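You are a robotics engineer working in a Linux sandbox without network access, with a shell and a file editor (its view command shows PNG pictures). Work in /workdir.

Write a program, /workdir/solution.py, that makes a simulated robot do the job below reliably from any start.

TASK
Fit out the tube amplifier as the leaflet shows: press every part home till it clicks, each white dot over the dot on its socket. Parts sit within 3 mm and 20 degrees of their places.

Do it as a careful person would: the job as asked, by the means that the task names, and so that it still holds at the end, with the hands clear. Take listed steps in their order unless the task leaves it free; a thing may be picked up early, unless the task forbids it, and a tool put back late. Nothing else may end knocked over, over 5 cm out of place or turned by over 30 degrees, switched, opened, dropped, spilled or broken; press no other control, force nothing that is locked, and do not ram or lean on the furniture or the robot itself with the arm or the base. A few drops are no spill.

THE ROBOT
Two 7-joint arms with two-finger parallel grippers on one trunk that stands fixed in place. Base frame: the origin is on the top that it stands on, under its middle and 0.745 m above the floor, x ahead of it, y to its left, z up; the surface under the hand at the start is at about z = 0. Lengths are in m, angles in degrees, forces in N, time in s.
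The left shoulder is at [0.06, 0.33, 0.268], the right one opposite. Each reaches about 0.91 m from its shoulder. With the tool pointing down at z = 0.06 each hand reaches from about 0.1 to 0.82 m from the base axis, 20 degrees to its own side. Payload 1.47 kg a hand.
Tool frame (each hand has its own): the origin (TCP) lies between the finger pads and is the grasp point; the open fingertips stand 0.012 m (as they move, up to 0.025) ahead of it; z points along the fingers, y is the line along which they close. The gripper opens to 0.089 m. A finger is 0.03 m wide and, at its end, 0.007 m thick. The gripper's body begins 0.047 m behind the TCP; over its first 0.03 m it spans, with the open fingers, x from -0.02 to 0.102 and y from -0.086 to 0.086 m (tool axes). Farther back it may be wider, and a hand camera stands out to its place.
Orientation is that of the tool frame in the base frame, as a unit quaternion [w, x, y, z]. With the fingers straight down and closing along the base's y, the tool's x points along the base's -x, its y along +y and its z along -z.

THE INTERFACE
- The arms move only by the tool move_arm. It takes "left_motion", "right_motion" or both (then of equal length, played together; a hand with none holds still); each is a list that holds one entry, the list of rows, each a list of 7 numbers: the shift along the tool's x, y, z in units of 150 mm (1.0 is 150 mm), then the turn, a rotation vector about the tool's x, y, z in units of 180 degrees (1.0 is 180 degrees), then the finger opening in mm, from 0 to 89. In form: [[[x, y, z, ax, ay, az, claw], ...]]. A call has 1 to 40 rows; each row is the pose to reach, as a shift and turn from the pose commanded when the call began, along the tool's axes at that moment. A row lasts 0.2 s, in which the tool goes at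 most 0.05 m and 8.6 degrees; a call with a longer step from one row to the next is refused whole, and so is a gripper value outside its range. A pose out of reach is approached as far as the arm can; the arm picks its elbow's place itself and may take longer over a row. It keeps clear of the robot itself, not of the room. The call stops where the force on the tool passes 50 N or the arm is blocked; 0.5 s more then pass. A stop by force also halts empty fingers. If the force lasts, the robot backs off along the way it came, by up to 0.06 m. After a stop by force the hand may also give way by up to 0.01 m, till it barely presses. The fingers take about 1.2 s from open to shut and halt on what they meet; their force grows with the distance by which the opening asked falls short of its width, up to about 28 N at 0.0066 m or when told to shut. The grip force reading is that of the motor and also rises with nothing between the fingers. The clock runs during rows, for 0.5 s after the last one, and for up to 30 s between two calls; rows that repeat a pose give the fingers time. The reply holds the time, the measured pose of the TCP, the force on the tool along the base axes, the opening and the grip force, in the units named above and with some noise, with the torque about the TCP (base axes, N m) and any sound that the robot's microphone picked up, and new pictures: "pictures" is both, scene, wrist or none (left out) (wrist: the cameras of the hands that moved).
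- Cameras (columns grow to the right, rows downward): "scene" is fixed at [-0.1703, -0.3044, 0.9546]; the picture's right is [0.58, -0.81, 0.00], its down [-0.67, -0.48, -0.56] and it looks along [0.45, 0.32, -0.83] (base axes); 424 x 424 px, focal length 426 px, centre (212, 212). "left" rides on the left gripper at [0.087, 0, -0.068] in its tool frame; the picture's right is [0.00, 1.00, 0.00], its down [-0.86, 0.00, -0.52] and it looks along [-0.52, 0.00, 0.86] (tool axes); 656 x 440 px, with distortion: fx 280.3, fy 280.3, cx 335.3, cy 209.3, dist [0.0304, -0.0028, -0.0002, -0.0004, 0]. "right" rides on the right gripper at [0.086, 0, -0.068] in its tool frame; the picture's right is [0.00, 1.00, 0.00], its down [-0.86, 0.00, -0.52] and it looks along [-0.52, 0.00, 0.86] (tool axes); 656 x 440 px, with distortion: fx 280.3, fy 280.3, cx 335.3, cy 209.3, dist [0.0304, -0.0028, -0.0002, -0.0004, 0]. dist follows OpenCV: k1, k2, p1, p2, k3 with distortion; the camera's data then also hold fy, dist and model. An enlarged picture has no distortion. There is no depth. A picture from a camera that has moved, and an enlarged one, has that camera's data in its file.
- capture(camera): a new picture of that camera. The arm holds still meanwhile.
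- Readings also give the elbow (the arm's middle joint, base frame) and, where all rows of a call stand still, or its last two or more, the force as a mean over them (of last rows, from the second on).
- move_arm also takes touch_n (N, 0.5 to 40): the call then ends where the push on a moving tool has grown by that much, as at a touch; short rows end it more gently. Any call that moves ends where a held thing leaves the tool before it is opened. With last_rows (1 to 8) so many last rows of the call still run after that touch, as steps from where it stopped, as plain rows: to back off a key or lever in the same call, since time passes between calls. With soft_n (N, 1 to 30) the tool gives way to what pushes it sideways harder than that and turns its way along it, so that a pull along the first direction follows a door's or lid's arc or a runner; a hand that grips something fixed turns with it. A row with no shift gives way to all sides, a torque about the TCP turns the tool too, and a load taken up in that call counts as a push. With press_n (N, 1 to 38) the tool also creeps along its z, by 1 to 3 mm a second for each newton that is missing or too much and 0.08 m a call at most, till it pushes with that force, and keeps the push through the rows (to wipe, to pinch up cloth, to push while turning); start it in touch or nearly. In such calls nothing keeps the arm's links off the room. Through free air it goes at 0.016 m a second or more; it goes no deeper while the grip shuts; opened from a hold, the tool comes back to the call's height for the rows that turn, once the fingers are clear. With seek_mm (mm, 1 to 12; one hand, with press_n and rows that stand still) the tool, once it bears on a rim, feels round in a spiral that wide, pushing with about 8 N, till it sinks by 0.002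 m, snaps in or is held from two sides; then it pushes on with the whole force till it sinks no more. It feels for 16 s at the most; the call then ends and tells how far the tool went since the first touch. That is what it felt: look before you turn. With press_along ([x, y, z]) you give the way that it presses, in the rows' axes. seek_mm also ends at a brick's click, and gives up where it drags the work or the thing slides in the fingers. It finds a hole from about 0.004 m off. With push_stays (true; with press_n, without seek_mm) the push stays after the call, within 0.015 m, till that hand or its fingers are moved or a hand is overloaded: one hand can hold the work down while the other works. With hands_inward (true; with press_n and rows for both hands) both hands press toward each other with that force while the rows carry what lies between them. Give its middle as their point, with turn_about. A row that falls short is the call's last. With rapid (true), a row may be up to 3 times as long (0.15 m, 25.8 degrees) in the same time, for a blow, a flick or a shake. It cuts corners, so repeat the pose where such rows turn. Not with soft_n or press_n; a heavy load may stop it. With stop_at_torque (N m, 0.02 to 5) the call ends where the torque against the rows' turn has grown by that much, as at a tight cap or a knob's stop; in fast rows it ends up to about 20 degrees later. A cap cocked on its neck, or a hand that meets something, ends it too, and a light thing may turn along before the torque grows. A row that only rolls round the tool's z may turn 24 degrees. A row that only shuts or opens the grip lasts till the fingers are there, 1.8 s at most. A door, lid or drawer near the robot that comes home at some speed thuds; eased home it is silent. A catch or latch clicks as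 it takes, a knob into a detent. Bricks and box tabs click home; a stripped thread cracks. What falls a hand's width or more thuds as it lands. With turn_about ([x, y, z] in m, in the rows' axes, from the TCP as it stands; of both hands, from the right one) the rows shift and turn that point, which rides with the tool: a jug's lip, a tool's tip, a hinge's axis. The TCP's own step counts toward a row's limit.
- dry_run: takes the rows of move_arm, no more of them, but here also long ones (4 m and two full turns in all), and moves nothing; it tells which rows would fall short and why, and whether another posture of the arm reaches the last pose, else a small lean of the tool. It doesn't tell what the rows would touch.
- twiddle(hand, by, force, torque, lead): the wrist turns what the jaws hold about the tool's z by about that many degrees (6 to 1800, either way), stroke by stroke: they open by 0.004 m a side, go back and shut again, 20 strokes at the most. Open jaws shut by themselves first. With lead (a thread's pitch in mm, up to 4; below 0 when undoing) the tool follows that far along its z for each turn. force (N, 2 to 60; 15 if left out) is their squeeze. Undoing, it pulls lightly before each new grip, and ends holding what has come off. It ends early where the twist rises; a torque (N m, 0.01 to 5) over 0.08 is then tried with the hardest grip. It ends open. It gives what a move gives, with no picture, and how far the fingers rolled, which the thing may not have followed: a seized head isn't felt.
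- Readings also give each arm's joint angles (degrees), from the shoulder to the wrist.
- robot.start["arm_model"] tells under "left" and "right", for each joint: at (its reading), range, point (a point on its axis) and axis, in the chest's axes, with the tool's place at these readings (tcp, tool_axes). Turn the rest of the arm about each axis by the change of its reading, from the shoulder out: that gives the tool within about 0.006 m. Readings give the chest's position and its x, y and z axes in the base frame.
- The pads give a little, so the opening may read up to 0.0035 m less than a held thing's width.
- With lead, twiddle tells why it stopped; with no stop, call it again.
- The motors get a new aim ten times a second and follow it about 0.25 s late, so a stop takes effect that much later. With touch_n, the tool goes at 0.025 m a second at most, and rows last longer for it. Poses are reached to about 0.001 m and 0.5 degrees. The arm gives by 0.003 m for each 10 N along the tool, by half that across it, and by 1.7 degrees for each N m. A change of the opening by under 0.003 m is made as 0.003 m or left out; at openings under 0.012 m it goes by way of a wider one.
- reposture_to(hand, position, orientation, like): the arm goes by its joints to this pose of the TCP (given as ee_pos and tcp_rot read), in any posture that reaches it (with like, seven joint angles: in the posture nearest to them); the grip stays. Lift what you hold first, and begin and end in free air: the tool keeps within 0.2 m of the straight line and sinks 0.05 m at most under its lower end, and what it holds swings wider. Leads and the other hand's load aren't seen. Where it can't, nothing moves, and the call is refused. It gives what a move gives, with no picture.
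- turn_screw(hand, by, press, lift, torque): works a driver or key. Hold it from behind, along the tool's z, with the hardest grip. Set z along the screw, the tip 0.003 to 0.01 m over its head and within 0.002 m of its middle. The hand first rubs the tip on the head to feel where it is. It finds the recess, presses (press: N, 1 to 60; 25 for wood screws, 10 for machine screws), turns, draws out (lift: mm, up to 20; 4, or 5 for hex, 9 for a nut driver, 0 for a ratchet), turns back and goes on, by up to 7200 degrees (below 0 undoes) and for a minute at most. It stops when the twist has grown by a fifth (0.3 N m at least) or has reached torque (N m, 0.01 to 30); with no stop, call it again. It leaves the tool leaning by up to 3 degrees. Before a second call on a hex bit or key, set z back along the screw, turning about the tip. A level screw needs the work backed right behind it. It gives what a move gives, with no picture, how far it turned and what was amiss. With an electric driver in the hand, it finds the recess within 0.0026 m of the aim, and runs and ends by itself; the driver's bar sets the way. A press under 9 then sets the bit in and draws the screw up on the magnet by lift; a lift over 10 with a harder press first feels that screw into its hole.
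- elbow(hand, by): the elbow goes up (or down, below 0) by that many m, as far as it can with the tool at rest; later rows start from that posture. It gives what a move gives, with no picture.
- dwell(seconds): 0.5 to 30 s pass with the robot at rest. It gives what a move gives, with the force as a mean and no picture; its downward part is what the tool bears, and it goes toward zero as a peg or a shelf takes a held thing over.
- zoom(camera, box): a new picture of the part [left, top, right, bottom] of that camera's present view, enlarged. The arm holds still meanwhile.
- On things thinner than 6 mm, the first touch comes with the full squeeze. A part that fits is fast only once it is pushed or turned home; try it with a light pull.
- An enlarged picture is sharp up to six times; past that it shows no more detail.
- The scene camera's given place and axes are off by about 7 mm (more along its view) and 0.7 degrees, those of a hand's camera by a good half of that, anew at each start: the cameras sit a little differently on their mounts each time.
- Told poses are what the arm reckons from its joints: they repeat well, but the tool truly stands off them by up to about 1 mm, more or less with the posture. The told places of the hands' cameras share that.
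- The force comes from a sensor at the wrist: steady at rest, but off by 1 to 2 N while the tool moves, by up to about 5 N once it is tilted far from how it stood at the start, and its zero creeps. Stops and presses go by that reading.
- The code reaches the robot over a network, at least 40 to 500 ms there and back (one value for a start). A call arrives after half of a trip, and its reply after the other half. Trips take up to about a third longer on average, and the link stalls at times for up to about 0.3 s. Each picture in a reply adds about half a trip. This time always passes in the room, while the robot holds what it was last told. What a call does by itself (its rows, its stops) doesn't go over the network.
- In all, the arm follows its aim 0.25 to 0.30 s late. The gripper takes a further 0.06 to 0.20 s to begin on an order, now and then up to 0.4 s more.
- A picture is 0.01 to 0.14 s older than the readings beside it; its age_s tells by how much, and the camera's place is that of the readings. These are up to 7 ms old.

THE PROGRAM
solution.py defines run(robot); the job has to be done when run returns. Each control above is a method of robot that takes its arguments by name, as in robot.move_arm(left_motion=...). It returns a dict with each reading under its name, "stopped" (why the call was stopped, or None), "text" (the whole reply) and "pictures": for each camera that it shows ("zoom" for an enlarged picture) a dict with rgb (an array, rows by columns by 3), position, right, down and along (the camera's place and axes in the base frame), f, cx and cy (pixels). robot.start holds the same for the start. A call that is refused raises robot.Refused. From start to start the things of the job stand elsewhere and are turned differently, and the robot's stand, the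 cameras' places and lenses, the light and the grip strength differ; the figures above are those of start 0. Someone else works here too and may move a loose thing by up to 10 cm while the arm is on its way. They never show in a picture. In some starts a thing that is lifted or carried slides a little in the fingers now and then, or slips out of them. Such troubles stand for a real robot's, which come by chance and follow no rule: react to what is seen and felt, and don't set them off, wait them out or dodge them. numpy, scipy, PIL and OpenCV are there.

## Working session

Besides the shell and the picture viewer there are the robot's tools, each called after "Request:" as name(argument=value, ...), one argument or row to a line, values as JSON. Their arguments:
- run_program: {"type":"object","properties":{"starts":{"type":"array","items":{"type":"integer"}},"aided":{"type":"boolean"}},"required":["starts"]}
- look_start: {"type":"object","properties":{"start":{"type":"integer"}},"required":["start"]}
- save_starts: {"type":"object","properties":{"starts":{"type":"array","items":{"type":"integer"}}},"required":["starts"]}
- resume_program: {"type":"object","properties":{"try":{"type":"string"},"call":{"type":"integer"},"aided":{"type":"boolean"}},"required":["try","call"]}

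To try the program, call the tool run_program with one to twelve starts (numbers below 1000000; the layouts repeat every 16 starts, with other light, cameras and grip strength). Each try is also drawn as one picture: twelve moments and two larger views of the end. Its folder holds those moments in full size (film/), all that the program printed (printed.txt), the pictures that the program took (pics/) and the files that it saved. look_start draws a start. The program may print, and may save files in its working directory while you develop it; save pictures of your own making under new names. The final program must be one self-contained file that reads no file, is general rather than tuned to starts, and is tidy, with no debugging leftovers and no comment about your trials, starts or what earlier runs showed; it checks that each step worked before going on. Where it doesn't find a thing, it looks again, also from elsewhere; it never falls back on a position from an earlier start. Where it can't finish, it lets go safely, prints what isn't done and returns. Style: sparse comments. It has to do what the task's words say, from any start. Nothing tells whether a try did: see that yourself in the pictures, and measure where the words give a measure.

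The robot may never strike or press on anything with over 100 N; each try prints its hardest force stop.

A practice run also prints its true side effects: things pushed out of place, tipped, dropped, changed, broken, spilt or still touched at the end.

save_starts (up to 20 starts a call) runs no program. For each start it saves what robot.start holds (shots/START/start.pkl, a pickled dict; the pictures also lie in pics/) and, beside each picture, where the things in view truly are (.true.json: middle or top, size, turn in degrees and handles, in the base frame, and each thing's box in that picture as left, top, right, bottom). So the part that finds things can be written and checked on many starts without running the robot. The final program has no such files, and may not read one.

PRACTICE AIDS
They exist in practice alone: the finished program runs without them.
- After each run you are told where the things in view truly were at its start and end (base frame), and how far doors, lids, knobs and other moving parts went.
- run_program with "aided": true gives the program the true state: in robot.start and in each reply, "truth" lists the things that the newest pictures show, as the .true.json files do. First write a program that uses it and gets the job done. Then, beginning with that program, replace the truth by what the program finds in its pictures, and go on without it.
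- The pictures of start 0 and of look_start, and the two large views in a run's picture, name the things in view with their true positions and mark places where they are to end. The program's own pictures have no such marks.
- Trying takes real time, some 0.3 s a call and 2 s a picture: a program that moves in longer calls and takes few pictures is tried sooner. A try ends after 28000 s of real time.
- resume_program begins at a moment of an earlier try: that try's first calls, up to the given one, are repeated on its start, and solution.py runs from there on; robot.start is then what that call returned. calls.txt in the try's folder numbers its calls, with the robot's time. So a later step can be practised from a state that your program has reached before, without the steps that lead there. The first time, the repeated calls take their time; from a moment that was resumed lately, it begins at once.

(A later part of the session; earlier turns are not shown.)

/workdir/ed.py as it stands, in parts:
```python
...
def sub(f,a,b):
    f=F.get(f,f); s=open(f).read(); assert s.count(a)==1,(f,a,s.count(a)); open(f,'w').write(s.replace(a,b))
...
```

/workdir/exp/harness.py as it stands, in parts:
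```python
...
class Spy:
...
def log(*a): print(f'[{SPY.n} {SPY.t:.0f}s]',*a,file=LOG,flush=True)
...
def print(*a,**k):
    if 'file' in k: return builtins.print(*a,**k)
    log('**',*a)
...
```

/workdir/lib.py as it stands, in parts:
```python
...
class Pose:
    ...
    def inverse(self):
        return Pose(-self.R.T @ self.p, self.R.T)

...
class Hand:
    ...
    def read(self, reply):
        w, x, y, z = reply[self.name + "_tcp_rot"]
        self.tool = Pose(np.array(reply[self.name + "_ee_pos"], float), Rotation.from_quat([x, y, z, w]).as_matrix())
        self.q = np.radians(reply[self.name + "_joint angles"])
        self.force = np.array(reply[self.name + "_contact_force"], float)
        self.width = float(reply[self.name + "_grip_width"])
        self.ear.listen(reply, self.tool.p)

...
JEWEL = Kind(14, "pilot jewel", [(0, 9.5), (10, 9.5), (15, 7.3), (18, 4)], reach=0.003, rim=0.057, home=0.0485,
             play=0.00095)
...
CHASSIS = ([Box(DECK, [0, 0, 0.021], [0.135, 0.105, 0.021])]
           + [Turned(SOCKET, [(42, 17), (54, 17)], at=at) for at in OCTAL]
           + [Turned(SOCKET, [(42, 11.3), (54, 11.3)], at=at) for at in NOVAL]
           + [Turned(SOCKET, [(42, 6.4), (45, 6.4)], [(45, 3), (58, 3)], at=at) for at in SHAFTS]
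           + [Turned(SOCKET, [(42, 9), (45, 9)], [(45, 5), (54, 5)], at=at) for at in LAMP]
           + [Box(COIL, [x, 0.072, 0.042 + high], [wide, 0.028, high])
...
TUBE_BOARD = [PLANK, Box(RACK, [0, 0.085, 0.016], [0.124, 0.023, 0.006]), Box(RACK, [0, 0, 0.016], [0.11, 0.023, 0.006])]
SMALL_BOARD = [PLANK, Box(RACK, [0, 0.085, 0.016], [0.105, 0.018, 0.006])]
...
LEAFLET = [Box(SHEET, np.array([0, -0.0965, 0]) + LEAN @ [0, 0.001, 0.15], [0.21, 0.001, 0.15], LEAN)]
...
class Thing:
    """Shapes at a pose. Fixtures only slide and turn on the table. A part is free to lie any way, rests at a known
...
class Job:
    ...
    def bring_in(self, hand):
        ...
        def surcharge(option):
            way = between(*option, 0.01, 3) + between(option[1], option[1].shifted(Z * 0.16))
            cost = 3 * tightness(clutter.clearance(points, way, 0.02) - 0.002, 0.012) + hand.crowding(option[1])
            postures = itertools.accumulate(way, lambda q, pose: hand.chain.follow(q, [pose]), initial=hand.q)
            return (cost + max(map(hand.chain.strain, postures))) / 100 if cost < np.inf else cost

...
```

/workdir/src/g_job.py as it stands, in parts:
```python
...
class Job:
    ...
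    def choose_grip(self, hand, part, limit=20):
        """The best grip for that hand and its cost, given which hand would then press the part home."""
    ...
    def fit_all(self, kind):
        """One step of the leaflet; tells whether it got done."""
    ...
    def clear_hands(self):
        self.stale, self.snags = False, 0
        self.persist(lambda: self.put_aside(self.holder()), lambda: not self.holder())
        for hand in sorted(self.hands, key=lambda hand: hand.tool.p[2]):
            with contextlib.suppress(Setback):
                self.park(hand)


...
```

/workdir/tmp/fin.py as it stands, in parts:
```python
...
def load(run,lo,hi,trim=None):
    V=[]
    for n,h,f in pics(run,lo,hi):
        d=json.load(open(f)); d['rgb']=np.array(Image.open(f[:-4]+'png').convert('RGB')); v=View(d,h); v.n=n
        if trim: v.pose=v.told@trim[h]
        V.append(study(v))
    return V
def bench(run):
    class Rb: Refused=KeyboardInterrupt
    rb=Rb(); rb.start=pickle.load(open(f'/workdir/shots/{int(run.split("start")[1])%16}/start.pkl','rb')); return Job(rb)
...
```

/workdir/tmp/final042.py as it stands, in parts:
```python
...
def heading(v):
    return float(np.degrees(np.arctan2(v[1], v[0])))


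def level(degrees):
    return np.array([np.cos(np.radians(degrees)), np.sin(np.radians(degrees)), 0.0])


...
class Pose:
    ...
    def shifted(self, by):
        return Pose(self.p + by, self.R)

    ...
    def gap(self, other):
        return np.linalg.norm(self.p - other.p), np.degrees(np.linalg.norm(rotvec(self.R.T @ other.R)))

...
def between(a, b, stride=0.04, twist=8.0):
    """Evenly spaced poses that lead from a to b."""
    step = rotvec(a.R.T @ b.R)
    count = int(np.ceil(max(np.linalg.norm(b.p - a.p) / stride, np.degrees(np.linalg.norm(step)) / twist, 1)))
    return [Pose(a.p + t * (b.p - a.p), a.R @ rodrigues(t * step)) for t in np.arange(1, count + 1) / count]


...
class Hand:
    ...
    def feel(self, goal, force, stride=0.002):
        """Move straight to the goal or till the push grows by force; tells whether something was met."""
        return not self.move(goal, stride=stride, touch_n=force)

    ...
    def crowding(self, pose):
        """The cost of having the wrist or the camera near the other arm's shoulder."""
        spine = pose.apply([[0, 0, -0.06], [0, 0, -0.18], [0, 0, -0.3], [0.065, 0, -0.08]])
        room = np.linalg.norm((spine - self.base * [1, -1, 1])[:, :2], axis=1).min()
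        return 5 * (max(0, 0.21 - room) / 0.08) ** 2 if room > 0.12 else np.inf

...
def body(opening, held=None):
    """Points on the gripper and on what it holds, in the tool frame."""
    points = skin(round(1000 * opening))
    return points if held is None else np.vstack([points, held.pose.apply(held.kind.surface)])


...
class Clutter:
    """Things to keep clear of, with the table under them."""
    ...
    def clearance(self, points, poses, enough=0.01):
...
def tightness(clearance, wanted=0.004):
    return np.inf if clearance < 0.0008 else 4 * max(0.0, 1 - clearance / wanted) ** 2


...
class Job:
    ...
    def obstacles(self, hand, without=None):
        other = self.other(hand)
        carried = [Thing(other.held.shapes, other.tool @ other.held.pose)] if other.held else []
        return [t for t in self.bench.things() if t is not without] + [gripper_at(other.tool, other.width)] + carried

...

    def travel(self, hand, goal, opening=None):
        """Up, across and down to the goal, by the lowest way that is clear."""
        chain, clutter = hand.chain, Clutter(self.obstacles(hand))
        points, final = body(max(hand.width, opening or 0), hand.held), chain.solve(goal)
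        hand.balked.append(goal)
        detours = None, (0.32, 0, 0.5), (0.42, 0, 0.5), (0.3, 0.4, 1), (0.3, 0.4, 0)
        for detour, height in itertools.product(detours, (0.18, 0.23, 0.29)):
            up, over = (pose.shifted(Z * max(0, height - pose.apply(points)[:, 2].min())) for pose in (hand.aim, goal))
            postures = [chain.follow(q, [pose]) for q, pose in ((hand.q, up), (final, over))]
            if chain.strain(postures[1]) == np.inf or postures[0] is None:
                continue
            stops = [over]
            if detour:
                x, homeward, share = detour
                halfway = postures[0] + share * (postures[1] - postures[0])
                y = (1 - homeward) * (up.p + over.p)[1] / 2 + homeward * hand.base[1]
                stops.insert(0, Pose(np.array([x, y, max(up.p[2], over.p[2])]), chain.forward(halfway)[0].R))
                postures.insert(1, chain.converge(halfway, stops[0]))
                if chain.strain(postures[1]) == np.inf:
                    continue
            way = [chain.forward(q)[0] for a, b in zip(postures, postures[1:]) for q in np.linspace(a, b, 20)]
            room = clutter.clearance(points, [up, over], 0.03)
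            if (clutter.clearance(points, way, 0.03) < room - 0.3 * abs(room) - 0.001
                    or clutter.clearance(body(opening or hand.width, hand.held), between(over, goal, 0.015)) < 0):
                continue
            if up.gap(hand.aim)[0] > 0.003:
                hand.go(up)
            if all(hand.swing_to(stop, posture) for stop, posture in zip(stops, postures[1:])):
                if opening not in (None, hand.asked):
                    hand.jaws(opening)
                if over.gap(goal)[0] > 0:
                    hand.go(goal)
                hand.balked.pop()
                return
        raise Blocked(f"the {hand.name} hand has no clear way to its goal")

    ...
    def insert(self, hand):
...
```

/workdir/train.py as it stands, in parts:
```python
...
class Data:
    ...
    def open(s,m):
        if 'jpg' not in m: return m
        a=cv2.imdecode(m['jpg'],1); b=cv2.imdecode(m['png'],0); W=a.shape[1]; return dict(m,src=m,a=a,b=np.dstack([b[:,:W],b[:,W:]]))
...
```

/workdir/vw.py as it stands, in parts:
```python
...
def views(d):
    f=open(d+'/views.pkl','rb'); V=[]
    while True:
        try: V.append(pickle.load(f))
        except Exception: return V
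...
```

```bash
cd /workdir; sed -n 258,396p src/g_job.py
```

```text
    def coax(self, hand, part, limit):
        """Move a part that is hemmed in to where a grip costs less than limit; tells whether it found a way to try."""
        bench, lie, options = self.bench, part.pose, []
        clutter, points = Clutter(self.obstacles(hand, part)), lie.apply(part.kind.surface)
        upper = points[points[:, 2] > points[:, 2].min() + 0.003]
        room = min(0, clutter.distances(upper, 0.01).min()) - 0.002
        for line, quarter in itertools.product((lie.axis, bench.chassis.pose.R[:, 0]), range(4)):
            way = level(heading(line) + 90 * quarter)
            for far in (0.008, 0.016, 0.028, 0.045, 0.065, 0.09, 0.12, 0.15):
                if (clutter.clearance(upper, between(Pose(), Pose(far * way), 0.01)) < room
                        or bench.gap_under(replace(part, pose=lie.shifted(far * way))) > 0.004):
                    break
                options += [(cost + 20 * far, (tuple(far * way), *stroke)) for cost, *stroke in strokes(part, way, far)]

        @functools.cache
        def afterwards(shift):
            part.pose = lie.shifted(shift)
            return min(self.choose_grip(taker, part, limit)[0] for taker in self.hands)

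        def surcharge(option):
            shift, start, step, _ = option
            cost, path = afterwards(shift), between(start.shifted(step), start, 0.015) + [start.shifted(step)]
            if cost < limit:
                cost += tightness(clutter.clearance(body(0), path + [path[-1].advanced(-0.03), start.advanced(-0.03)]))
            return cost + hand.effort(start.advanced(-0.06), start, path[-1]) if cost < limit else cost

        choice, part.pose = cheapest(options, surcharge, limit)[1], lie
        if choice:
            _, start, step, following = choice
            self.travel(hand, start.advanced(-0.045), 0)
            if not hand.feel(start.advanced(-0.012), 4, 0.005):
                hand.feel(start, 3, 0.0015)
            hand.feel(hand.aim.shifted(step), 10, 0.004)
            part.pose = lie.shifted(following * (hand.tool.p - start.p) * [1, 1, 0])
            hand.move(hand.aim.advanced(-0.045), stride=0.015)
        return bool(choice)

    def shut(self, hand, grip, part):
        """Shut the fingers on a part; they centre it between them."""
        hand.jaws(0)
        if abs(hand.width + 0.0005 - grip.width) > 0.0045:
            hand.jaws(grip.opening)
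            raise Setback(f"the fingers did not close on the {part.kind.name} as they should")
        held = hand.tool.inverse() @ part.pose
        if abs(held.axis[1]) < 0.5:
            held = Pose(held.p * [1, 0, 1], rodrigues(swing(held.axis, held.axis * [1, 0, 1])) @ held.R)
        hand.held, hand.grip = replace(part, pose=held), replace(grip, width=hand.width)
        hand.sure, self.wary = not part.kind.waists, True

    def set_down(self, hand):
        """Put what the hand holds on a free spot: level if it is long, else as upright as the fingers allow."""
        held, points, floor = hand.held, body(hand.width, hand.held), self.bench.floors()
        wanted = 90 if held.kind.waists and angle(held.pose.axis, -Z) > 40 else 0
        lean = min((turn(Y, a) for a in range(-40, 41)),
                   key=lambda R: abs(angle(DOWN @ R @ held.pose.axis, Z) - wanted) + 0.1 * angle(R[2], Z))
        square = np.array(list(itertools.product(np.linspace(-1, 1, 9), np.linspace(-1, 1, 7), [0])))
        self.park(self.other(hand))
        clutter, options = Clutter(self.obstacles(hand)), []
        ahead = {taker: self.serving(self.other(taker) if wanted else taker, held.kind) for taker in self.hands}
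        spots = [np.array([x, y, 0]) for x in np.arange(0.2, 0.54, 0.02) for y in np.arange(-0.56, 0.62, 0.02)]
        sooner = np.reshape([part.middle for part in self.bench.loose if part.kind.label < held.kind.label], (-1, 3))
        spots = [(np.linalg.norm(spot - hand.aim.p) + 2 * abs(spot[0] - 0.33)
                  + 2 * np.sum(np.linalg.norm(sooner - spot, axis=1) < 0.15)
                  + min(ahead[taker] + 12 * max(0, abs(np.linalg.norm(spot - taker.base) - 0.38) - 0.13) for taker in ahead),
                  spot) for spot in spots if floor(spot[None]) is not None]
        for yaw, margin in itertools.product(range(0, 360, 30), (0.02, 0.006)):
            R = pointing_down(yaw) @ lean
            offset = np.r_[(R @ held.middle)[:2], (points @ R[2]).min()]
            half = [held.kind.length / 2 if wanted else held.kind.radius + margin, held.kind.radius + margin, 0]
            patch = (square * half) @ turn(Z, heading(R @ held.pose.axis)).T
            cost = hand.aim.gap(Pose(hand.aim.p, R))[1] / 600 + 0.012 / margin
            options += [(cost + more, (spot, R, offset, patch)) for more, spot in spots]

        def goal_for(spot, R, offset, patch):
            height = floor(spot + patch)
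            return None if height is None else Pose(spot + Z * height - offset, R)

        def surcharge(option):
            goal = goal_for(*option)
            if not goal or clutter.clearance(body(hand.width + 0.016), [goal.shifted(Z * 0.008)]) < 0.005:
                return np.inf
            return hand.effort(goal, goal.shifted(Z * 0.2))

        choice = cheapest(options, surcharge)[1]
        if not choice:
            raise Setback(f"there is no free spot for the {held.kind.name}")
        goal = goal_for(*choice)
        self.travel(hand, goal.shifted(Z * 0.025))
        if not hand.feel(goal.shifted(Z * 0.008), 4, 0.005):
            hand.feel(goal.shifted(-Z * 0.003), 2.5, 0.0015)
        self.bench.loose.append(Thing(held.shapes, hand.tool @ held.pose))
        hand.let_go(0.016, Z * 0.05)

    def put_aside(self, hand):
        """A part would not stand on its pins, so it is first passed to a grip from the side."""
        if hand.held.kind.pins and hand.grip.use == CROWN and self.snags < 9:
            self.pass_over(hand)
        else:
            self.set_down(hand)

    # ---- between the hands

    def meeting_places(self, hand):
        """Part poses in the air, top toward the other hand and +x toward this one, with their costs."""
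        for x, y, turned, tilt in itertools.product((0.32, 0.38), (0.06, 0.0), (0, 20, -20), (45, 35, 55)):
            toward = level(90 * hand.side + turned)
            cos, sin = level(tilt)[:2]
            yield (abs(turned) / 80 + abs(tilt - 45) / 50 + 2 * (x - 0.32) + 2 * (0.06 - y),
                   Pose(np.array([x, y * hand.side, 0.235]), frame(cos * Z - sin * toward, toward)))

    def pass_over(self, giver):
        """The other hand takes the part: by the crown if it is held by the waist, else by the waist."""
        taker, held, options = self.other(giver), giver.held, []
        giving, clutter = held.pose.inverse(), Clutter(self.bench.things())
        use, lower = (CROWN, giver) if giver.grip.use == WAIST else (WAIST, taker)
        for cost, grip in grips_beside(held.kind, use, giving, giver.width):
            if use == CROWN and held.keyed:
                cost += min(5, self.best_seat(taker, replace(held, pose=grip.tool.inverse()), grip.width)[0])
            bearing = heading(-(giving if use == CROWN else grip.tool).axis)
            options += [(cost + more, (grip, place, place.rolled(-bearing))) for more, place in self.meeting_places(lower)]

        def surcharge(option):
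            grip, _, pose = option
            poses = pose @ giving, (pose @ grip.tool).advanced(-0.07), pose @ grip.tool
            return (tightness(clutter.clearance(body(0.05), poses, 0.03) - 0.015, 0.015)
                    + giver.effort(poses[0]) + taker.effort(*poses[1:]))

        choice = cheapest(options, surcharge)[1]
        if not choice:
            return self.set_down(giver)
        grip, place, pose = choice
        goal = pose @ grip.tool
        self.park(taker)
        self.travel(giver, pose @ giving)
        self.travel(taker, goal.advanced(-0.07), grip.opening)
        self.confirm(giver, [hand.capture().within(giver.tool) for hand in self.hands])
        try:
            if not taker.move(goal.advanced(-0.04)) or taker.feel(goal, 6, 0.005):
                raise Setback(f"the {taker.name} hand touched the {held.kind.name} too soon")
```

```bash
cd /workdir; n=$(grep -n "short right" runs/043_start232/log.txt | head -1 | cut -d: -f1); sed -n "$((n-45)),$((n+14))p" runs/043_start232/log.txt | cut -c1-260; ls runs/043_start232; cat exp/harness.py | head -120
```

```text
[1166 2016s] fetch knob 
[1173 2028s] take right [ 179. -345.   19.] 
[1180 2044s]     grip right shift cost 4.3 lean 30 w 24.6 open 41 F [0.2 0.5 0.3]
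[1180 2044s]     before true-est [ 1.  -0.3  0.5] tilt 0 0 yaw -177.0 120
[1181 2045s]     width 24.0 force [0.1 0.5 0.4]
[1182 2047s]     brought None [-0. -0. -0.]  F [ 0.1  0.5 -0.1]
[1182 2047s] set_down right
[1189 2061s] fetch knob 
[1197 2073s] take right [ 299. -399.   19.] 
[1203 2084s]     grip right crown cost 0.0 lean 0 w 24.6 open 41 F [0.1 0.3 0.3]
[1203 2084s]     before true-est [ 1.  -1.   0.5] tilt 0 0 yaw -177.0 -95
[1204 2086s]     width 24.8 force [0.1 0.2 0.4]
[1207 2093s]     brought None [-0. 72. -0.]  F [0.2 0.1 0.1]
[1207 2093s] insert right
[1216 2112s]     seat right (0.055, -0.082) try 1 tool x 84 chassis 180 lean 0.0
[1216 2112s]     hover true-est [-0.3 -1.4  0. ] tilt 0 0 yaw 138.0 -140
[1221 2119s]     bear 59.2:0 58.2:2 58.3:6
[1226 2124s]     bear 59.4:1 58.9:3 59.1:7/2
[1231 2129s]     bear 58.6:0 58.2:4 58.3:6
[1236 2134s]     bear 58.9:0 58.2:3 58.4:6
[1241 2140s]     bear 59.5:1 59.0:4 58.6:6
[1245 2144s]     bear 59.9:2 59.9:7
[1263 2163s]     heard: snap
[1263 2163s]     bear 59.2:0 57.6:1 55.3:0 53.3:0 51.4:0 49.3:0 49.2:2 49.2:6 49.1:9 49.1:14 49.0:16 49.0:20 47.9:21 46.0:22 45.5:25 44.0:26
[1264 2164s]     pushed knob None clicks 1 F [-0.1  2.4  2.3] off base [1.4 0.5] tool [0.7 1.3] z -4.5
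[1264 2164s]     home true-est [ 1.8 -0.6  0. ] tilt 0 0 yaw 145.0 180
[1266 2167s] fetch pilot jewel 
[1276 2183s]     recheck [(np.float64(0.96), 764, np.float64(2.3))]
[1276 2183s] take right [212. 329.  19.] 
[1277 2185s]    REFUSED reposture_to it found no way there; nothing moved [0.21199978408791287, 0.32890141881966994, 0.19200892762258992] [ 77.  46.  -0.  55.   0.  78. -10.] [array([-36.,  -9.,  -1., 108.,  -0.,  81., -45.]), array([  62.,   27.,    1.,   88.
[1278 2187s]    REFUSED reposture_to it found no way there; nothing moved [0.21199978408791287, 0.32890141881966994, 0.24200892762258994] [ 77.  49.  -0.  43.   0.  88. -10.] [array([-36.,  -9.,  -1., 108.,  -0.,  81., -45.]), array([  63.,   25.,   -2.,   83.
[1279 2190s]    REFUSED reposture_to it found no way there; nothing moved [0.21199978408791287, 0.32890141881966994, 0.19200892762258992] [ 77.  46.  -0.  55.   0.  78. -10.] [array([-36.,  -9.,  -1., 108.,  -0.,  81., -45.]), array([ 63.,  48.,  -0.,  43.,  1
[1280 2193s]    REFUSED reposture_to it found no way there; nothing moved [0.21199978408791287, 0.32890141881966994, 0.19200892762258992] [ 77.  46.  -0.  55.   0.  78. -10.] [array([-36.,  -9.,  -1., 108.,  -0.,  81., -45.]), array([ 63.,  -4.,  -5., 116.,  -
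[1281 2195s]    REFUSED reposture_to it found no way there; nothing moved [0.21199978408791287, 0.32890141881966994, 0.24200892762258994] [ 77.  49.  -0.  43.   0.  88. -10.] [array([-36.,  -9.,  -1., 108.,  -0.,  81., -45.]), array([ 60., -16.,  -7., 127.,  -
[1282 2196s]    REFUSED reposture_to it found no way there; nothing moved [0.21199978408791287, 0.32890141881966994, 0.19200892762258992] [ 77.  46.  -0.  55.   0.  78. -10.] [array([-36.,  -9.,  -1., 108.,  -0.,  81., -45.]), array([ 59., -19.,  -7., 130.,  -
[1283 2198s]    REFUSED reposture_to it found no way there; nothing moved [0.21199978408791287, 0.32890141881966994, 0.24200892762258994] [ 77.  49.  -0.  43.   0.  88. -10.] [array([-36.,  -9.,  -1., 108.,  -0.,  81., -45.]), array([ 59., -20.,  -8., 131.,  -
[1283 2198s]     travel right [300. -45. 263.] goal [212. 329.  93.] [-0.  0. -1.] q [ 59. -20.  -8. 131.  -3.  69. -35.]
[1283 2198s] ** Setback: the right hand has no clear way to its goal
[1283 2198s] fetch pilot jewel 
[1290 2211s] take right [212. 329.  19.] 
[1298 2228s]     grip right crown cost 0.0 lean 0 w 19.0 open 35 F [0.1 0.5 0.4]
[1298 2228s]     before true-est [ 0.9 -0.9  0. ] tilt 0 0 yaw 79.0 -164
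[1299 2230s]     width 18.0 force [0.1 0.4 0.6]
[1302 2238s]     brought None [  0. -95.   0.]  F [0.3 0.5 0.3]
[1302 2238s] insert right
[1303 2240s]     short right [212. 234. 196.] goal [212. 234. 208.] turn 0 q [array([-36.,  -9.,  -1., 108.,  -0.,  81., -45.]), array([ 37.,  32.,  49.,  90., -26.,  69.,  30.])] F [0.3 0.4 0.2]
[1303 2240s]     travel right [212. 234. 196.] goal [ 343. -568.  340.] [-0. -0. -1.] q [ 37.  32.  49.  90. -26.  69.  30.]
[1303 2240s] ** Setback: the right hand stopped short
[1303 2240s] insert right
[1304 2241s]     short right [212. 234. 195.] goal [212. 234. 208.] turn 0 q [array([-36.,  -9.,  -1., 108.,  -0.,  81., -45.]), array([ 37.,  32.,  49.,  90., -26.,  69.,  30.])] F [0.3 0.3 0.2]
[1304 2241s]     travel right [212. 234. 195.] goal [ 343. -568.  340.] [-0. -0. -1.] q [ 37.  32.  49.  90. -26.  69.  30.]
[1304 2241s] ** Setback: the right hand stopped short
[1304 2241s] insert right
[1305 2242s]     short right [212. 234. 195.] goal [212. 234. 208.] turn 0 q [array([-36.,  -9.,  -1., 108.,  -0.,  81., -45.]), array([ 37.,  32.,  49.,  90., -26.,  69.,  30.])] F [0.3 0.4 0.1]
[1305 2242s]     travel right [212. 234. 195.] goal [ 343. -568.  340.] [-0. -0. -1.] q [ 37.  32.  49.  90. -26.  69.  30.]
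[1305 2242s] ** Setback: the right hand stopped short
[1305 2242s] insert right
[1306 2243s]     short right [212. 234. 195.] goal [212. 234. 208.] turn 0 q [array([-36.,  -9.,  -1., 108.,  -0.,  81., -45.]), array([ 37.,  32.,  49.,  90., -26.,  69.,  30.])] F [0.3 0.3 0.1]
[1306 2243s]     travel right [212. 234. 195.] goal [ 343. -568.  340.] [-0. -0. -1.] q [ 37.  32.  49.  90. -26.  69.  30.]
[1306 2243s] ** Setback: the right hand stopped short
calls.txt
film
film.png
log.txt
moves.pkl
moves.txt
pics
printed.txt
solution.py
views.pkl
import pickle, time, os, traceback
np.set_printoptions(precision=1,suppress=True,linewidth=170)
START=int(os.getcwd().split('start')[-1].split('_')[0]) if 'start' in os.getcwd() else 0
NAMES=['rectifier','power','capacitor','radio','shield','knob','jewel']
def labels(k):
    out=[]
    for l in pickle.load(open(f'/workdir/tmp/lab{k}.pkl','rb')):
        kind=KINDS[l['kind']]; ax=np.sin(np.radians(l['tilt']))*level(l['az'])+np.cos(np.radians(l['tilt']))*Z
        out.append(Thing([kind],along(np.array(l['c'])-ax*kind.length/2,ax)))
    return out
class Spy:
    def __init__(s,robot): s.r=robot; s.start=robot.start; s.Refused=robot.Refused; s.n=0; s.truth=robot.start.get('truth',[]); s.t=0; s.job=None
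    def __getattr__(s,name):
        def call(**k):
            try: r=getattr(s.r,name)(**k)
            except s.Refused as e: log('   REFUSED',name,str(e)[:200],k.get('position'),np.round(k.get('like',0)),[np.degrees(h.q).round() for h in s.job.hands]); raise
            if name=='reposture_to':
                q=np.array(r[k['hand']+'_joint angles']); h=s.job.hands[k['hand']=='right']
                print(s.n,k['hand'],'dq',np.abs(q-np.degrees(h.q)).max().round(),'t',round(r['time_s']-s.t,1),'dev',np.abs(q-k['like']).max().round(),'q',q.round(),'elbow z',r[k['hand']+'_elbow'][2],'err',(np.array(r[k['hand']+'_ee_pos'])-k['position'])*1000,file=MOVES,flush=True)
            if s.t>CAP: raise TimeUp()
            s.n+=1; s.last=r['text']; s.t=r.get('time_s',s.t); s.truth=r.get('truth',s.truth)
            h=re.search('heard:.*',r['text'])
            if h: log('   ',h.group(0))
            if r.get('stopped') and 'as much as was asked' not in r['stopped']: log('   STOPPED',r['stopped'][:200])
            return r
        return call
class TimeUp(Exception): pass
EXTRA=dict; CAP=2600; ONLY=None; SPY=None; MOVES=open('moves.txt','w'); LOG=open('log.txt','w'); PICS=open('views.pkl','wb')
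def log(*a): print(f'[{SPY.n} {SPY.t:.0f}s]',*a,file=LOG,flush=True)
def true_of(kind,point):
    c=[t for t in SPY.truth if NAMES[kind.label-8] in t['name']]
    return min(c,key=lambda t:np.linalg.norm(point-t['centre'])) if c else None
def versus(tag,kind,pose):
    m=pose.apply(Z*kind.length/2); t=true_of(kind,m)
    if t: log('   ',tag,'true-est',(t['centre']-m)*1000,'tilt',t['tilt'],round(angle(pose.axis,Z)),'yaw',t['yaw'],round(wrap(heading(pose.R[:,0])+90)))
    return t
def tup(P): return (P.p.copy(),P.R.copy())
_view=Hand.capture
def view(self):
    v=_view(self); J=SPY.job; import inspect as I
    stack=[f.function for f in I.stack(0)]
    v.rec=dict(jpg=cv2.imencode('.jpg',v.rgb,[1,96,cv2.IMWRITE_JPEG_SAMPLING_FACTOR,cv2.IMWRITE_JPEG_SAMPLING_FACTOR_444])[1],hand=v.hand,f=v.f,centre=v.centre,size=v.size,opening=self.width,
        told=tup(v.told),tool=tup(v.tool),pose=tup(v.pose),stack=stack,n=SPY.n,truth=SPY.truth,hands=[(tup(h.tool),h.width,h.held and (h.held.kind.label,tup(h.held.pose))) for h in J.hands],
        fixtures=[([CHASSIS,TUBE_BOARD,SMALL_BOARD,LEAFLET].index(t.shapes),tup(t.pose)) for t in J.bench.fixtures],loose=[(t.kind.label,tup(t.pose)) for t in J.bench.loose],done=[s.filled for s in J.bench.seats],**EXTRA())
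    pickle.dump(v.rec,PICS); PICS.flush(); return v
Hand.capture=view
def show(x): return x.name if isinstance(x,(Hand,Kind)) else (x.kind.name,x.at) if isinstance(x,Seat) else (x.middle*1000).round() if isinstance(x,Thing) and x.kind else ''
def around(name,before=None,after=None,cls=Job):
    f=getattr(cls,name)
    def g(self,*a,**k):
        if before: before(self,*a)
        try: r=f(self,*a,**k)
        except Setback:
            if after: after(self,'FAIL',*a)
            raise
        if after: after(self,r,*a)
        return r
    setattr(cls,name,g)
for n in ('survey','fetch','take','set_down','pass_over','insert','thumb','pull_out','mend','coax'): around(n,lambda J,*a,n=n:log(n,*map(show,a)))
def _surveyed(J,r):
    B=J.bench; log('    found',[sum(p.kind is k for p in B.loose) for k in KINDS],'fix',[([CHASSIS,TUBE_BOARD,SMALL_BOARD,LEAFLET].index(t.shapes),round(t.support,2)) for t in B.fixtures],'trim',[(h.trim.p*1000).round(1).tolist() for h in J.hands])
around('survey',None,_surveyed)
def _shut0(J,hand,grip,part): log('    grip',hand.name,grip.use,f'cost {grip.cost:.1f} lean {angle(hand.tool.axis,-Z):.0f} w {grip.width*1000:.1f} open {grip.opening*1000:.0f} F',hand.force); versus('before',part.kind,part.pose)
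around('shut',_shut0,lambda J,r,hand,*a:log(f'    width {hand.width*1000:.1f} force',hand.force))
_refind=refind
def refind(held,views):
    r=_refind(held,views); log('    refind',(r.ends-held.ends).ravel()*1000,round(r.support,2),r.matched); return r
_dot=find_dot
def find_dot(part,views):
    r=_dot(part,views); log('    dot',round(r[0]),round(r[1])); return r
def _measured(J,r,hand,views):
    if hand.held: log('    held foot',hand.held.pose.p*1000,'tilt',np.degrees(hand.held.pose.axis[:2]),round(hand.held.support,2)); versus('held',hand.held.kind,hand.tool@hand.held.pose)
around('measure',None,_measured)
def _re0(J,fx,views):
    out=[]
    for t in fx: s=replace(t); fit([s],views,(9,5,3,3)); out.append((round(s.support,2),int(s.seen),round(1000*s.pose.gap(t.pose)[0],1)))
    if any(a<.6 and b>50 or c>1.5 for a,b,c in out): log('    recheck',out)
around('recheck',_re0)
def _push0(J,hand,seat,goal):
    J._goal=goal
    if SPY.truth: hand.capture()
    log('    seat',hand.name,seat.at,'try',seat.tries,'tool x',round(heading(goal.R[:,0])),'chassis',round(heading(J.bench.chassis.pose.R[:,0])),'lean',round(angle(goal.axis,-Z),1)); versus('hover',seat.kind,hand.tool@hand.held.pose); J._home=seat.kind.home; J._c=J.ear.clicks
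def _push1(J,r,hand,seat,goal):
    d=(hand.tool.p-goal.p)*1000; log('    pushed',seat.kind.name,r,'clicks',J.ear.clicks-J._c,'F',hand.force,'off base',d[:2],'tool',(goal.R.T@d)[:2],'z %.1f'%d[2]); versus('home',seat.kind,J.bench.home(seat))
around('push',_push0,_push1)
_caught=Job.caught
def caught(hand): r=_caught(hand); log('    caught',r); return r
Job.caught=staticmethod(caught)
def _go(h,r,goal,*a):
    if r=='FAIL': log('    short',h.name,(h.tool.p*1000).round(),'goal',(goal.p*1000).round(),'turn',round(h.tool.gap(goal)[1]),'q',[np.degrees(k.q).round() for k in SPY.job.hands],'F',h.force)
around('go',None,_go,Hand)
def _tr(J,r,h,goal,*a):
    if r=='FAIL': log('    travel',h.name,(h.tool.p*1000).round(),'goal',(goal.p*1000).round(),goal.axis,'q',np.degrees(h.q).round())
around('travel',None,_tr)
around('thumb',lambda J,seat:setattr(J,'_home',seat.kind.home),lambda J,r,seat:versus('home',seat.kind,J.bench.home(seat)))
_bear=Hand.bear
def bear(self,goal):
    out=[]; F0=self.force; low=.005 if goal.p[2]<self.tool.p[2] else -.011
    try:
        for p in _bear(self,goal):
            e=(self.tool.p-goal.p)*1000; f=self.force-F0
            out.append(f'{e[2]+1000*(SPY.job._home-low):.1f}:{p:.0f}'+(f'/{np.hypot(*f[:2]):.0f}' if np.hypot(*f[:2])>2 else '')+(f'~{np.hypot(*e[:2]):.1f}' if np.hypot(*e[:2])>1 else '')); yield p
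    finally: log('    bear',' '.join(out))
Hand.bear=bear
import builtins
def print(*a,**k):
    if 'file' in k: return builtins.print(*a,**k)
    log('**',*a)
_run=run
def run(robot):
    global SPY
    SPY=Spy(robot); J=SPY.job=Job(SPY)
    try:
        for kind in (ONLY or KINDS): J.fit_all(kind)
        J.clear_hands()
    except Exception: log(traceback.format_exc()[-1500:])
    import resource
    builtins.print('cpu',round(time.process_time()),'t',round(SPY.t),'MB',resource.getrusage(0).ru_maxrss//1000,'clicked',''.join('x' if s.clicked and s.filled else 'o' if s.filled else '.' for s in J.bench.seats))
RECS=open('moves.pkl','wb'); _arrive=Hand.arrive
def arrive(self,reply,goal):
```

```bash
cd /workdir; sed -n 1296,1308p runs/043_start232/calls.txt | cut -c1-200; cat > solution.py <<'E'
import numpy as np
from scipy.spatial.transform import Rotation
def run(robot):
    s=robot.start
    w,x,y,z=s["right_tcp_rot"]; R=Rotation.from_quat([x,y,z,w]).as_matrix()
    print(s["right_ee_pos"], s["right_joint angles"], s["right_elbow"], R.round(2))
    def rows(*pts): return [[[*map(float,R.T@np.array(p)/0.15),0,0,0,0] for p in pts]]
    for name,pts in dict(up=[(0,0,.03),(0,0,.06),(0,0,.1)],out=[(.03,0,0),(.06,0,0),(.06,0,.04),(.06,0,.08)],side=[(.015,-.025,0),(.03,-.05,0),(.03,-.05,.04),(.03,-.05,.08)],back=[(0,.05,0),(0,.095,0),(0,.095,.04),(0,.095,.08)]).items():
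        r=robot.dry_run(right_motion=rows(*pts))
        print(name, {k:v for k,v in r.items() if k not in("pictures",)})
    r=robot.move_arm(right_motion=rows((0,0,.02),(0,0,.04),(0,0,.04))); print(r["text"])
    r=robot.move_arm(right_motion=rows((.015,-.025,0),(.03,-.05,0),(.03,-.05,0))); print(r["text"])
    r=robot.move_arm(right_motion=rows((0,0,.03),(0,0,.06),(0,0,.06))); print(r["text"])
E
for f in runs/043_*/log.txt; do echo $f $(grep -c brought $f) "bad:" $(grep brought $f | grep -v "brought None" | wc -l) "setbacks:" $(grep -c '\*\*' $f); done; grep -h '\*\*' runs/043_*/log.txt | sed 's/\[[^]]*\] //' | sort | uniq -c | sort -rn; cat exp/x.py
```

```text
1296 2222.9 s capture
1297 2226.2 s move_arm
1298 2228.0 s move_arm
1299 2229.6 s move_arm
1300 2231.7 s move_arm
1301 2232.7 s move_arm
1302 2237.6 s move_arm
1303 2239.5 s move_arm
1304 2240.7 s move_arm
1305 2241.8 s move_arm
1306 2243.0 s move_arm
1307 2244.2 s move_arm
1308 2245.4 s move_arm
runs/043_start225/log.txt 25 bad: 0 setbacks: 5
runs/043_start226/log.txt 19 bad: 0 setbacks: 3
runs/043_start228/log.txt 22 bad: 0 setbacks: 3
runs/043_start230/log.txt 21 bad: 0 setbacks: 0
runs/043_start231/log.txt 19 bad: 0 setbacks: 3
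runs/043_start232/log.txt 20 bad: 0 setbacks: 160
runs/043_start233/log.txt 20 bad: 0 setbacks: 1
runs/043_start234/log.txt 22 bad: 0 setbacks: 1
runs/043_start235/log.txt 19 bad: 0 setbacks: 8
runs/043_start236/log.txt 20 bad: 0 setbacks: 3
    158 ** Setback: the right hand stopped short
      4 ** Setback: the left hand has no clear way to its goal
      3 ** Setback: the power tube sits askew in the fingers
      2 ** Setback: the small tube has moved
      2 ** Setback: the right hand has no clear way to its goal
      2 ** Setback: the capacitor is not where it was
      2 ** Setback: the capacitor has moved
      2 ** Setback: a part has come loose at the shield
      1 ** Setback: the small tube is not where it was
      1 ** Setback: the small tube does not go into its socket
      1 ** Setback: the shield meets something over its socket
      1 ** Setback: the shield is not where it was
      1 ** Setback: the left hand stopped short
      1 ** Setback: the left hand stopped on its way
      1 ** Setback: the knob slipped out of the fingers
      1 ** Setback: the knob is not where it was
      1 ** Setback: the knob has moved
      1 ** Setback: the fingers did not close on the power tube as they should
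      1 ** Setback: the dot of the capacitor does not show
      1 ** Setback: no loose small tube is in sight
CAP=3300
def _bi0(J,hand):
    J._p=hand.aim.p; J._T={i:t for i,t in enumerate(SPY.truth)}
def _bi1(J,r,hand):
    d=(hand.tool.p-J._p)*1000; log('    brought',r,d.round(),'STOP' if 'as much as was asked' in SPY.last else '','F',hand.force)
around('bring_in',_bi0,_bi1)
```

Request:
resume_program(
  try="043_start232",
  call=1303,
)

```text
start 232: the program ran to its end; ended at 2245 s after 7 calls; force stops 0; side effects: ta jewel is still touched; picture: runs/044_start232/film.png
truly, at the start (base frame, m): tube amplifier chassis middle [0.206, -0.033, 0.059], turned 180.0 degrees; black power tube middle [0.224, 0.184, 0.026], turned 52.0 degrees; black power tube middle [0.369, 0.317, 0.037], turned -96.0 degrees; black power tube middle [0.224, 0.09, 0.016], turned -92.0 degrees; black power tube middle [0.366, 0.157, 0.06], turned -98.0 degrees; brown rectifier tube middle [0.18, 0.268, 0.029], turned -89.0 degrees; blue capacitor middle [0.228, 0.375, 0.027], turned -109.0 degrees; blue capacitor middle [0.387, 0.065, 0.017], turned -99.0 degrees; small radio tube middle [0.34, -0.351, 0.021], turned -1.0 degrees; tube shield middle [0.416, -0.465, 0.024], turned 108.0 degrees; small radio tube middle [0.273, -0.159, 0.011], turned -56.0 degrees; tube shield middle [0.185, -0.173, 0.014], turned -32.0 degrees; small radio tube middle [0.253, -0.341, 0.02], turned -23.0 degrees; tube shield middle [0.249, -0.455, 0.024], turned -114.0 degrees; pilot lamp jewel middle [0.213, 0.328, 0.019], turned 79.0 degrees; tube amplifier leaflet middle [0.545, -0.05, 0.133], turned -90.0 degrees
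truly, at the end (base frame, m): tube amplifier chassis middle [0.206, -0.033, 0.059], turned 180.0 degrees; black power tube middle [0.098, -0.041, 0.094], turned -179.0 degrees; black power tube middle [0.15, -0.041, 0.095], turned -178.0 degrees; black power tube middle [0.262, -0.042, 0.094], turned 180.0 degrees; black power tube middle [0.314, -0.042, 0.094], turned 179.0 degrees; brown rectifier tube middle [0.206, -0.041, 0.099], turned -176.0 degrees; blue capacitor middle [0.316, 0.01, 0.082], turned 179.0 degrees; blue capacitor middle [0.096, 0.011, 0.082], turned 177.0 degrees; small radio tube middle [0.261, 0.006, 0.077], turned -169.0 degrees; tube shield middle [0.206, 0.007, 0.077], turned 122.0 degrees; tube shield middle [0.151, 0.007, 0.077], turned 152.0 degrees; tube shield middle [0.261, 0.006, 0.077], turned 146.0 degrees; amplifier knob middle [0.207, 0.049, 0.057], turned -18.0 degrees; amplifier knob middle [0.152, 0.049, 0.057], turned 145.0 degrees; amplifier knob middle [0.262, 0.048, 0.057], turned -170.0 degrees; pilot lamp jewel middle [0.243, 0.183, 0.237], turned 80.0 degrees
egrees about the base axes)'}
time_s: 2242.3
left_ee_pos: [0.4022, 0.5911, 0.34]
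left_tcp_rot: [0.0, 0.998, -0.065, -0.001]
left_contact_force: [-0.9, 0.1, 0.0]
left_moment: [-0.06, -0.13, 0.01]
left_grip_width: 0.0
left_grip_force: 22.6
left_joint angles: [-36.4, -9.3, -0.8, 108.6, -0.1, 80.8, -44.6]
left_elbow: [0.063, 0.3331, 0.566]
right_ee_pos: [0.2124, 0.2341, 0.1957]
right_tcp_rot: [0.0, 0.863, 0.506, 0.001]
right_contact_force: [0.1, 0.4, -0.1]
right_moment: [-0.06, 0.02, -0.02]
right_grip_width: 0.018
right_grip_force: 28.1
right_joint angles: [36.8, 32.1, 49.2, 90.4, -25.6, 69.3, 30.0]
right_elbow: [0.184, -0.188, 0.498]
right hand out of reach, approached as far as the arm can: row 1 (row 1: the arm would meet the other arm; short by 0.02 m and 0.0 degrees)
right joints allow a turn about the tool's z of: [40.0, 0.0]
chest position: [0.0, -0.0001, 0.2681]
chest axes: [[1.0, 0.0, 0.0], [0.0, 1.0, 0.0], [0.0, 0.0, 1.0]]
time_s: 2243.7
left_ee_pos: [0.4024, 0.5908, 0.34]
left_tcp_rot: [0.001, 0.998, -0.065, -0.001]
left_contact_force: [-0.8, 0.0, 0.2]
left_moment: [-0.05, -0.12, 0.01]
left_grip_width: 0.0
left_grip_force: 22.7
left_joint angles: [-36.4, -9.3, -0.8, 108.6, -0.1, 80.8, -44.6]
left_elbow: [0.063, 0.3331, 0.566]
right_ee_pos: [0.2427, 0.1837, 0.1954]
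right_tcp_rot: [0.0, 0.863, 0.506, 0.001]
right_contact_force: [0.2, 0.5, 0.1]
right_moment: [-0.08, 0.03, -0.01]
right_grip_width: 0.018
right_grip_force: 28.1
right_joint angles: [24.5, 24.5, 53.8, 101.6, -21.8, 65.0, 24.5]
right_elbow: [0.1789, -0.229, 0.5222]
right joints allow a turn about the tool's z of: [160.0, -70.0]
chest position: [0.0, -0.0001, 0.2681]
chest axes: [[1.0, 0.0, 0.0], [0.0, 1.0, 0.0], [0.0, 0.0, 1.0]]
time_s: 2245.1
left_ee_pos: [0.4022, 0.5911, 0.34]
left_tcp_rot: [0.0, 0.998, -0.065, -0.001]
left_contact_force: [-0.9, 0.1, 0.4]
left_moment: [-0.06, -0.13, 0.01]
left_grip_width: 0.0
left_grip_force: 22.4
left_joint angles: [-36.4, -9.3, -0.8, 108.6, -0.1, 80.8, -44.6]
left_elbow: [0.063, 0.3331, 0.566]
right_ee_pos: [0.2428, 0.1841, 0.2563]
right_tcp_rot: [0.0, 0.863, 0.506, 0.001]
right_contact_force: [0.2, 0.4, 0.1]
right_moment: [-0.07, 0.02, -0.02]
right_grip_width: 0.018
right_grip_force: 27.7
right_joint angles: [24.3, 21.5, 55.2, 94.6, -18.4, 73.5, 22.1]
right_elbow: [0.165, -0.2349, 0.5299]
right joints allow a turn about the tool's z of: [160.0, -70.0]
chest position: [0.0, -0.0001, 0.2681]
chest axes: [[1.0, 0.0, 0.0], [0.0, 1.0, 0.0], [0.0, 0.0, 1.0]]
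```

```bash
cd /workdir; cp tmp/final042.py solution.py; cp -r src tmp/src_043; cat > tmp/e1.py <<'E'
import sys; sys.path.insert(0,'/workdir')
from ed import *
sub('G','''    def travel(self, hand, goal, opening=None):
        """Up, across and down to the goal, by the lowest way that is clear."""
''','''    def travel(self, hand, goal, opening=None):
        """Go to the goal. A hand that does not get away may be caught behind the other arm: it edges to its own side."""
        start = hand.tool
        try:
            self.cross(hand, goal, opening)
        except Blocked:
            hand.balked.append(goal)
            aside = hand.aim.shifted(0.05 * level(heading(0.42 * X + hand.base / 2 - start.p) + self.random.normal(0, 30)))
            room = Clutter(self.obstacles(hand)).clearance(body(hand.width, hand.held), between(hand.aim, aside, 0.01), 0.02)
            if hand.tool.gap(start)[0] < 0.02 and room > 0.01:
                hand.feel(aside, 5, 0.005)
            raise

    def cross(self, hand, goal, opening):
        """Up, across and down to the goal, by the lowest way that is clear."""
''')
sub('G','''        hand.balked.append(goal)
        detours =''','''        detours =''')
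sub('G','''                hand.balked.pop()
''','')
sub('G','''            cost = 3 * tightness(clutter.clearance(points, way, 0.02) - 0.002, 0.012) + hand.crowding(option[1])
''','''            cost = np.inf if hand.crowding(option[1]) else 3 * tightness(clutter.clearance(points, way, 0.02) - 0.002, 0.012)
''')
E
python3 tmp/e1.py; grep -n "def cross\|cross(" src/*.py | head -20; grep -n "def clearance" -A16 src/*.py; grep -n "class Bench" -A60 src/f_bench.py; ls shots | head -40; awk 'length>125' src/*.py | cut -c1-140
```

```text
src/a_base.py:40:def cross(a, b):
src/a_base.py:74:    return unit(cross(a, b)) * np.radians(angle(a, b))
src/a_base.py:80:    return np.column_stack([x, cross(z, x), z])
src/b_arm.py:35:            J = np.vstack([np.cross(axes, tool.p - points).T, 0.25 * axes.T]) * (np.arange(7) != locked)
src/b_arm.py:61:        J = np.vstack([np.cross(axes, tool.p - points).T, axes.T])
src/b_arm.py:265:        sight = frame(target - eye, cross(Z, -level(side)))
src/d_sight.py:139:        turns = np.array([unit(cross(self.pose.axis, Y)) * 0.012, Y * 0.018])
src/d_sight.py:141:        return np.block([[np.array(shifts), np.zeros((3, 3))], [np.cross(turns, self.middle - Z * 0.012), turns]]).T
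src/d_sight.py:170:        miss = np.linalg.norm(np.cross(point - eyes, rays), axis=1)
src/d_sight.py:191:        aside = np.cross(axes, toward + 1e-6)
src/d_sight.py:193:        front = np.cross(aside, axes)
src/d_sight.py:303:                J = np.c_[pull, np.cross(points - thing.middle, pull)] @ thing.freedom()
src/d_sight.py:306:                    J = np.c_[J, -np.c_[slope, np.cross(c, slope)] * loose]
src/e_grips.py:171:            R = turn(cross(Z, way), lean) @ pointing_down(heading(way) + yaw)
src/e_grips.py:172:            slope = turn(cross(Z, way), lean) @ way
src/g_job.py:31:            self.cross(hand, goal, opening)
src/g_job.py:40:    def cross(self, hand, goal, opening):
src/g_job.py:140:                around = angle(*(cross(axis, place - target) for place in (eye, view.pose.p)))
src/e_grips.py:50:    def clearance(self, points, poses, enough=0.01):
src/e_grips.py-51-        least = enough
src/e_grips.py-52-        for pose in poses:
src/e_grips.py-53-            least = min(least, self.distances(pose.apply(points), enough).min())
src/e_grips.py-54-            if least < -0.006:
src/e_grips.py-55-                break
src/e_grips.py-56-        return least
src/e_grips.py-57-
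src/e_grips.py-58-
src/e_grips.py-59-def tightness(clearance, wanted=0.004):
src/e_grips.py-60-    return np.inf if clearance < 0.0008 else 4 * max(0.0, 1 - clearance / wanted) ** 2
src/e_grips.py-61-
src/e_grips.py-62-
src/e_grips.py-63-def cheapest(options, surcharge, limit=np.inf):
src/e_grips.py-64-    """Of (cost, option) pairs, the one that is cheapest with its surcharge, which is only reckoned where it matters."""
src/e_grips.py-65-    best, choice = limit, None
src/e_grips.py-66-    for rank, (cost, option) in enumerate(sorted(options, key=lambda pair: pair[0])):
17:class Bench:
18-    """What is known of the table and the things on it."""
19-
20-    def __init__(self, hands):
21-        self.stand = [Thing(PEDESTAL, Pose(hand.base)) for hand in hands] + [Thing(MAST, Pose())]
22-        self.fixtures, self.loose = [], []
23-        order = ((RECTIFIER, OCTAL[:1]), (POWER, OCTAL[1:5]), (CAPACITOR, OCTAL[5:]), (SMALL, NOVAL), (SHIELD, NOVAL),
24-                 (KNOB, SHAFTS), (JEWEL, LAMP))
25-        self.seats = [Seat(kind, at) for kind, places in order for at in places]
26-
27-    @property
28-    def chassis(self):
29-        return self.fixtures[0]
30-
31-    @property
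32-    def middle(self):
33-        return np.mean([board.pose.p for board in self.fixtures[1:3]], 0)
34-
35-    @property
36-    def screens(self):
37-        return self.fixtures[:1] + self.fixtures[3:]
38-
39-    def home(self, seat):
40-        """The pose of a part that is pressed home; its x, the side of the dot, faces the front."""
41-        return self.chassis.pose @ Pose(np.array([*seat.at, seat.kind.home]), frame(Z, -Y))
42-
43-    def fitted(self):
44-        return [Thing([seat.kind], self.home(seat)) for seat in self.seats if seat.filled]
45-
46-    def things(self):
47-        return self.stand + self.fixtures + self.fitted() + self.loose
48-
49-    def vacant(self, kind):
50-        """The empty seats for that kind; a shield's only once its tube is in."""
51-        waiting = [seat.at for seat in self.seats if kind is SHIELD and seat.kind is SMALL and not seat.filled]
52-        return [seat for seat in self.seats if seat.kind is kind and not seat.filled and seat.at not in waiting]
53-
54-    def unpressed(self):
55-        return [seat for seat in self.seats if seat.filled and not seat.pressed]
56-
57-    def on_chassis(self, part):
58-        return bool(self.chassis.distance(part.middle * [1, 1, 0] + Z * 0.02) < 0 and part.middle[2] > 0.045)
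59-
60-    def parts_in(self, views, expected=(), wanted=()):
61-        """The loose parts that the pictures bear out. Less proof will do for kinds that are wanted and still missing."""
62-        fitted, parts = self.fitted(), []
63-        found = [part for part in find_parts(views) + [replace(part) for part in expected]
64-                 if not any(other.distance(part.middle) < 0.004 for other in fitted)]
65-        found = [part if part.kind.waists else squat_lie(part, views, self.screens) for part in found]
66-        for part in found:
67-            plain = unhidden([part.middle, *part.ends], views)
68-            fit([part], plain, (10, 8, 5), self.screens)
69-            if sense(part, plain) < 0:
70-                part.invert()
71-            self.rest(part)
72-            fit([part], plain, (5, 3, 3), self.screens)
73-            self.rest(part)
74-        for part in sorted(found, key=lambda part: (part.support <= 0.5, -part.matched * part.support)):
75-            missing = Counter(wanted) - Counter(other.kind for other in parts)
76-            if (part.support > (0.3 if part.kind in missing else 0.5) and part.matched > 25
77-                    and -0.006 < self.gap_under(part) < 0.015
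0
1
10
11
12
13
135
139
14
15
16
17
18
19
2
20
21
22
23
24
25
26
27
28
29
3
30
31
37
4
44
45
46
48
49
5
54
6
7
8
```

Request:
save_starts(
  starts=[232],
)

```text
shots/232: start.pkl, pics/000_scene.true.json, pics/000_right.true.json, pics/000_left.true.json
```

```bash
cd /workdir; sed -i 's/self\.cross(hand, goal, opening)/self.cross_over(hand, goal, opening)/; s/def cross(self, hand, goal, opening)/def cross_over(self, hand, goal, opening)/' src/g_job.py
cat > exp/r232.py <<'E'
CAP=3300
def run(robot):
    global SPY
    now=robot.start
    SPY=Spy(robot); SPY.start=pickle.load(open('/workdir/shots/232/start.pkl','rb')); J=SPY.job=Job(SPY)
    for h in J.hands: h.read(now); h.aim=h.tool; h.asked=0
    for s in J.bench.seats[:-1]: s.filled=s.pressed=s.clicked=True
    f=open('/workdir/runs/043_start232/views.pkl','rb')
    try:
        while True: rec=pickle.load(f)
    except EOFError: pass
    J.bench.fixtures=[Thing([CHASSIS,TUBE_BOARD,SMALL_BOARD,LEAFLET][i],Pose(*p)) for i,p in rec['fixtures']]
    h=J.hands[1]; J.stale=False
    grip=J.choose_grip(h,Thing([JEWEL],Pose(np.array([.3,-.2,.012]))))[1]
    h.held=Thing([JEWEL],grip.tool.inverse()); h.grip=replace(grip,width=h.width); h.sure=True
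    try:
        J.fit_all(JEWEL); J.clear_hands()
    except Exception: log(traceback.format_exc()[-1500:])
E
python3 build.py exp/harness.py exp/r232.py
```

```text
(no output)
```

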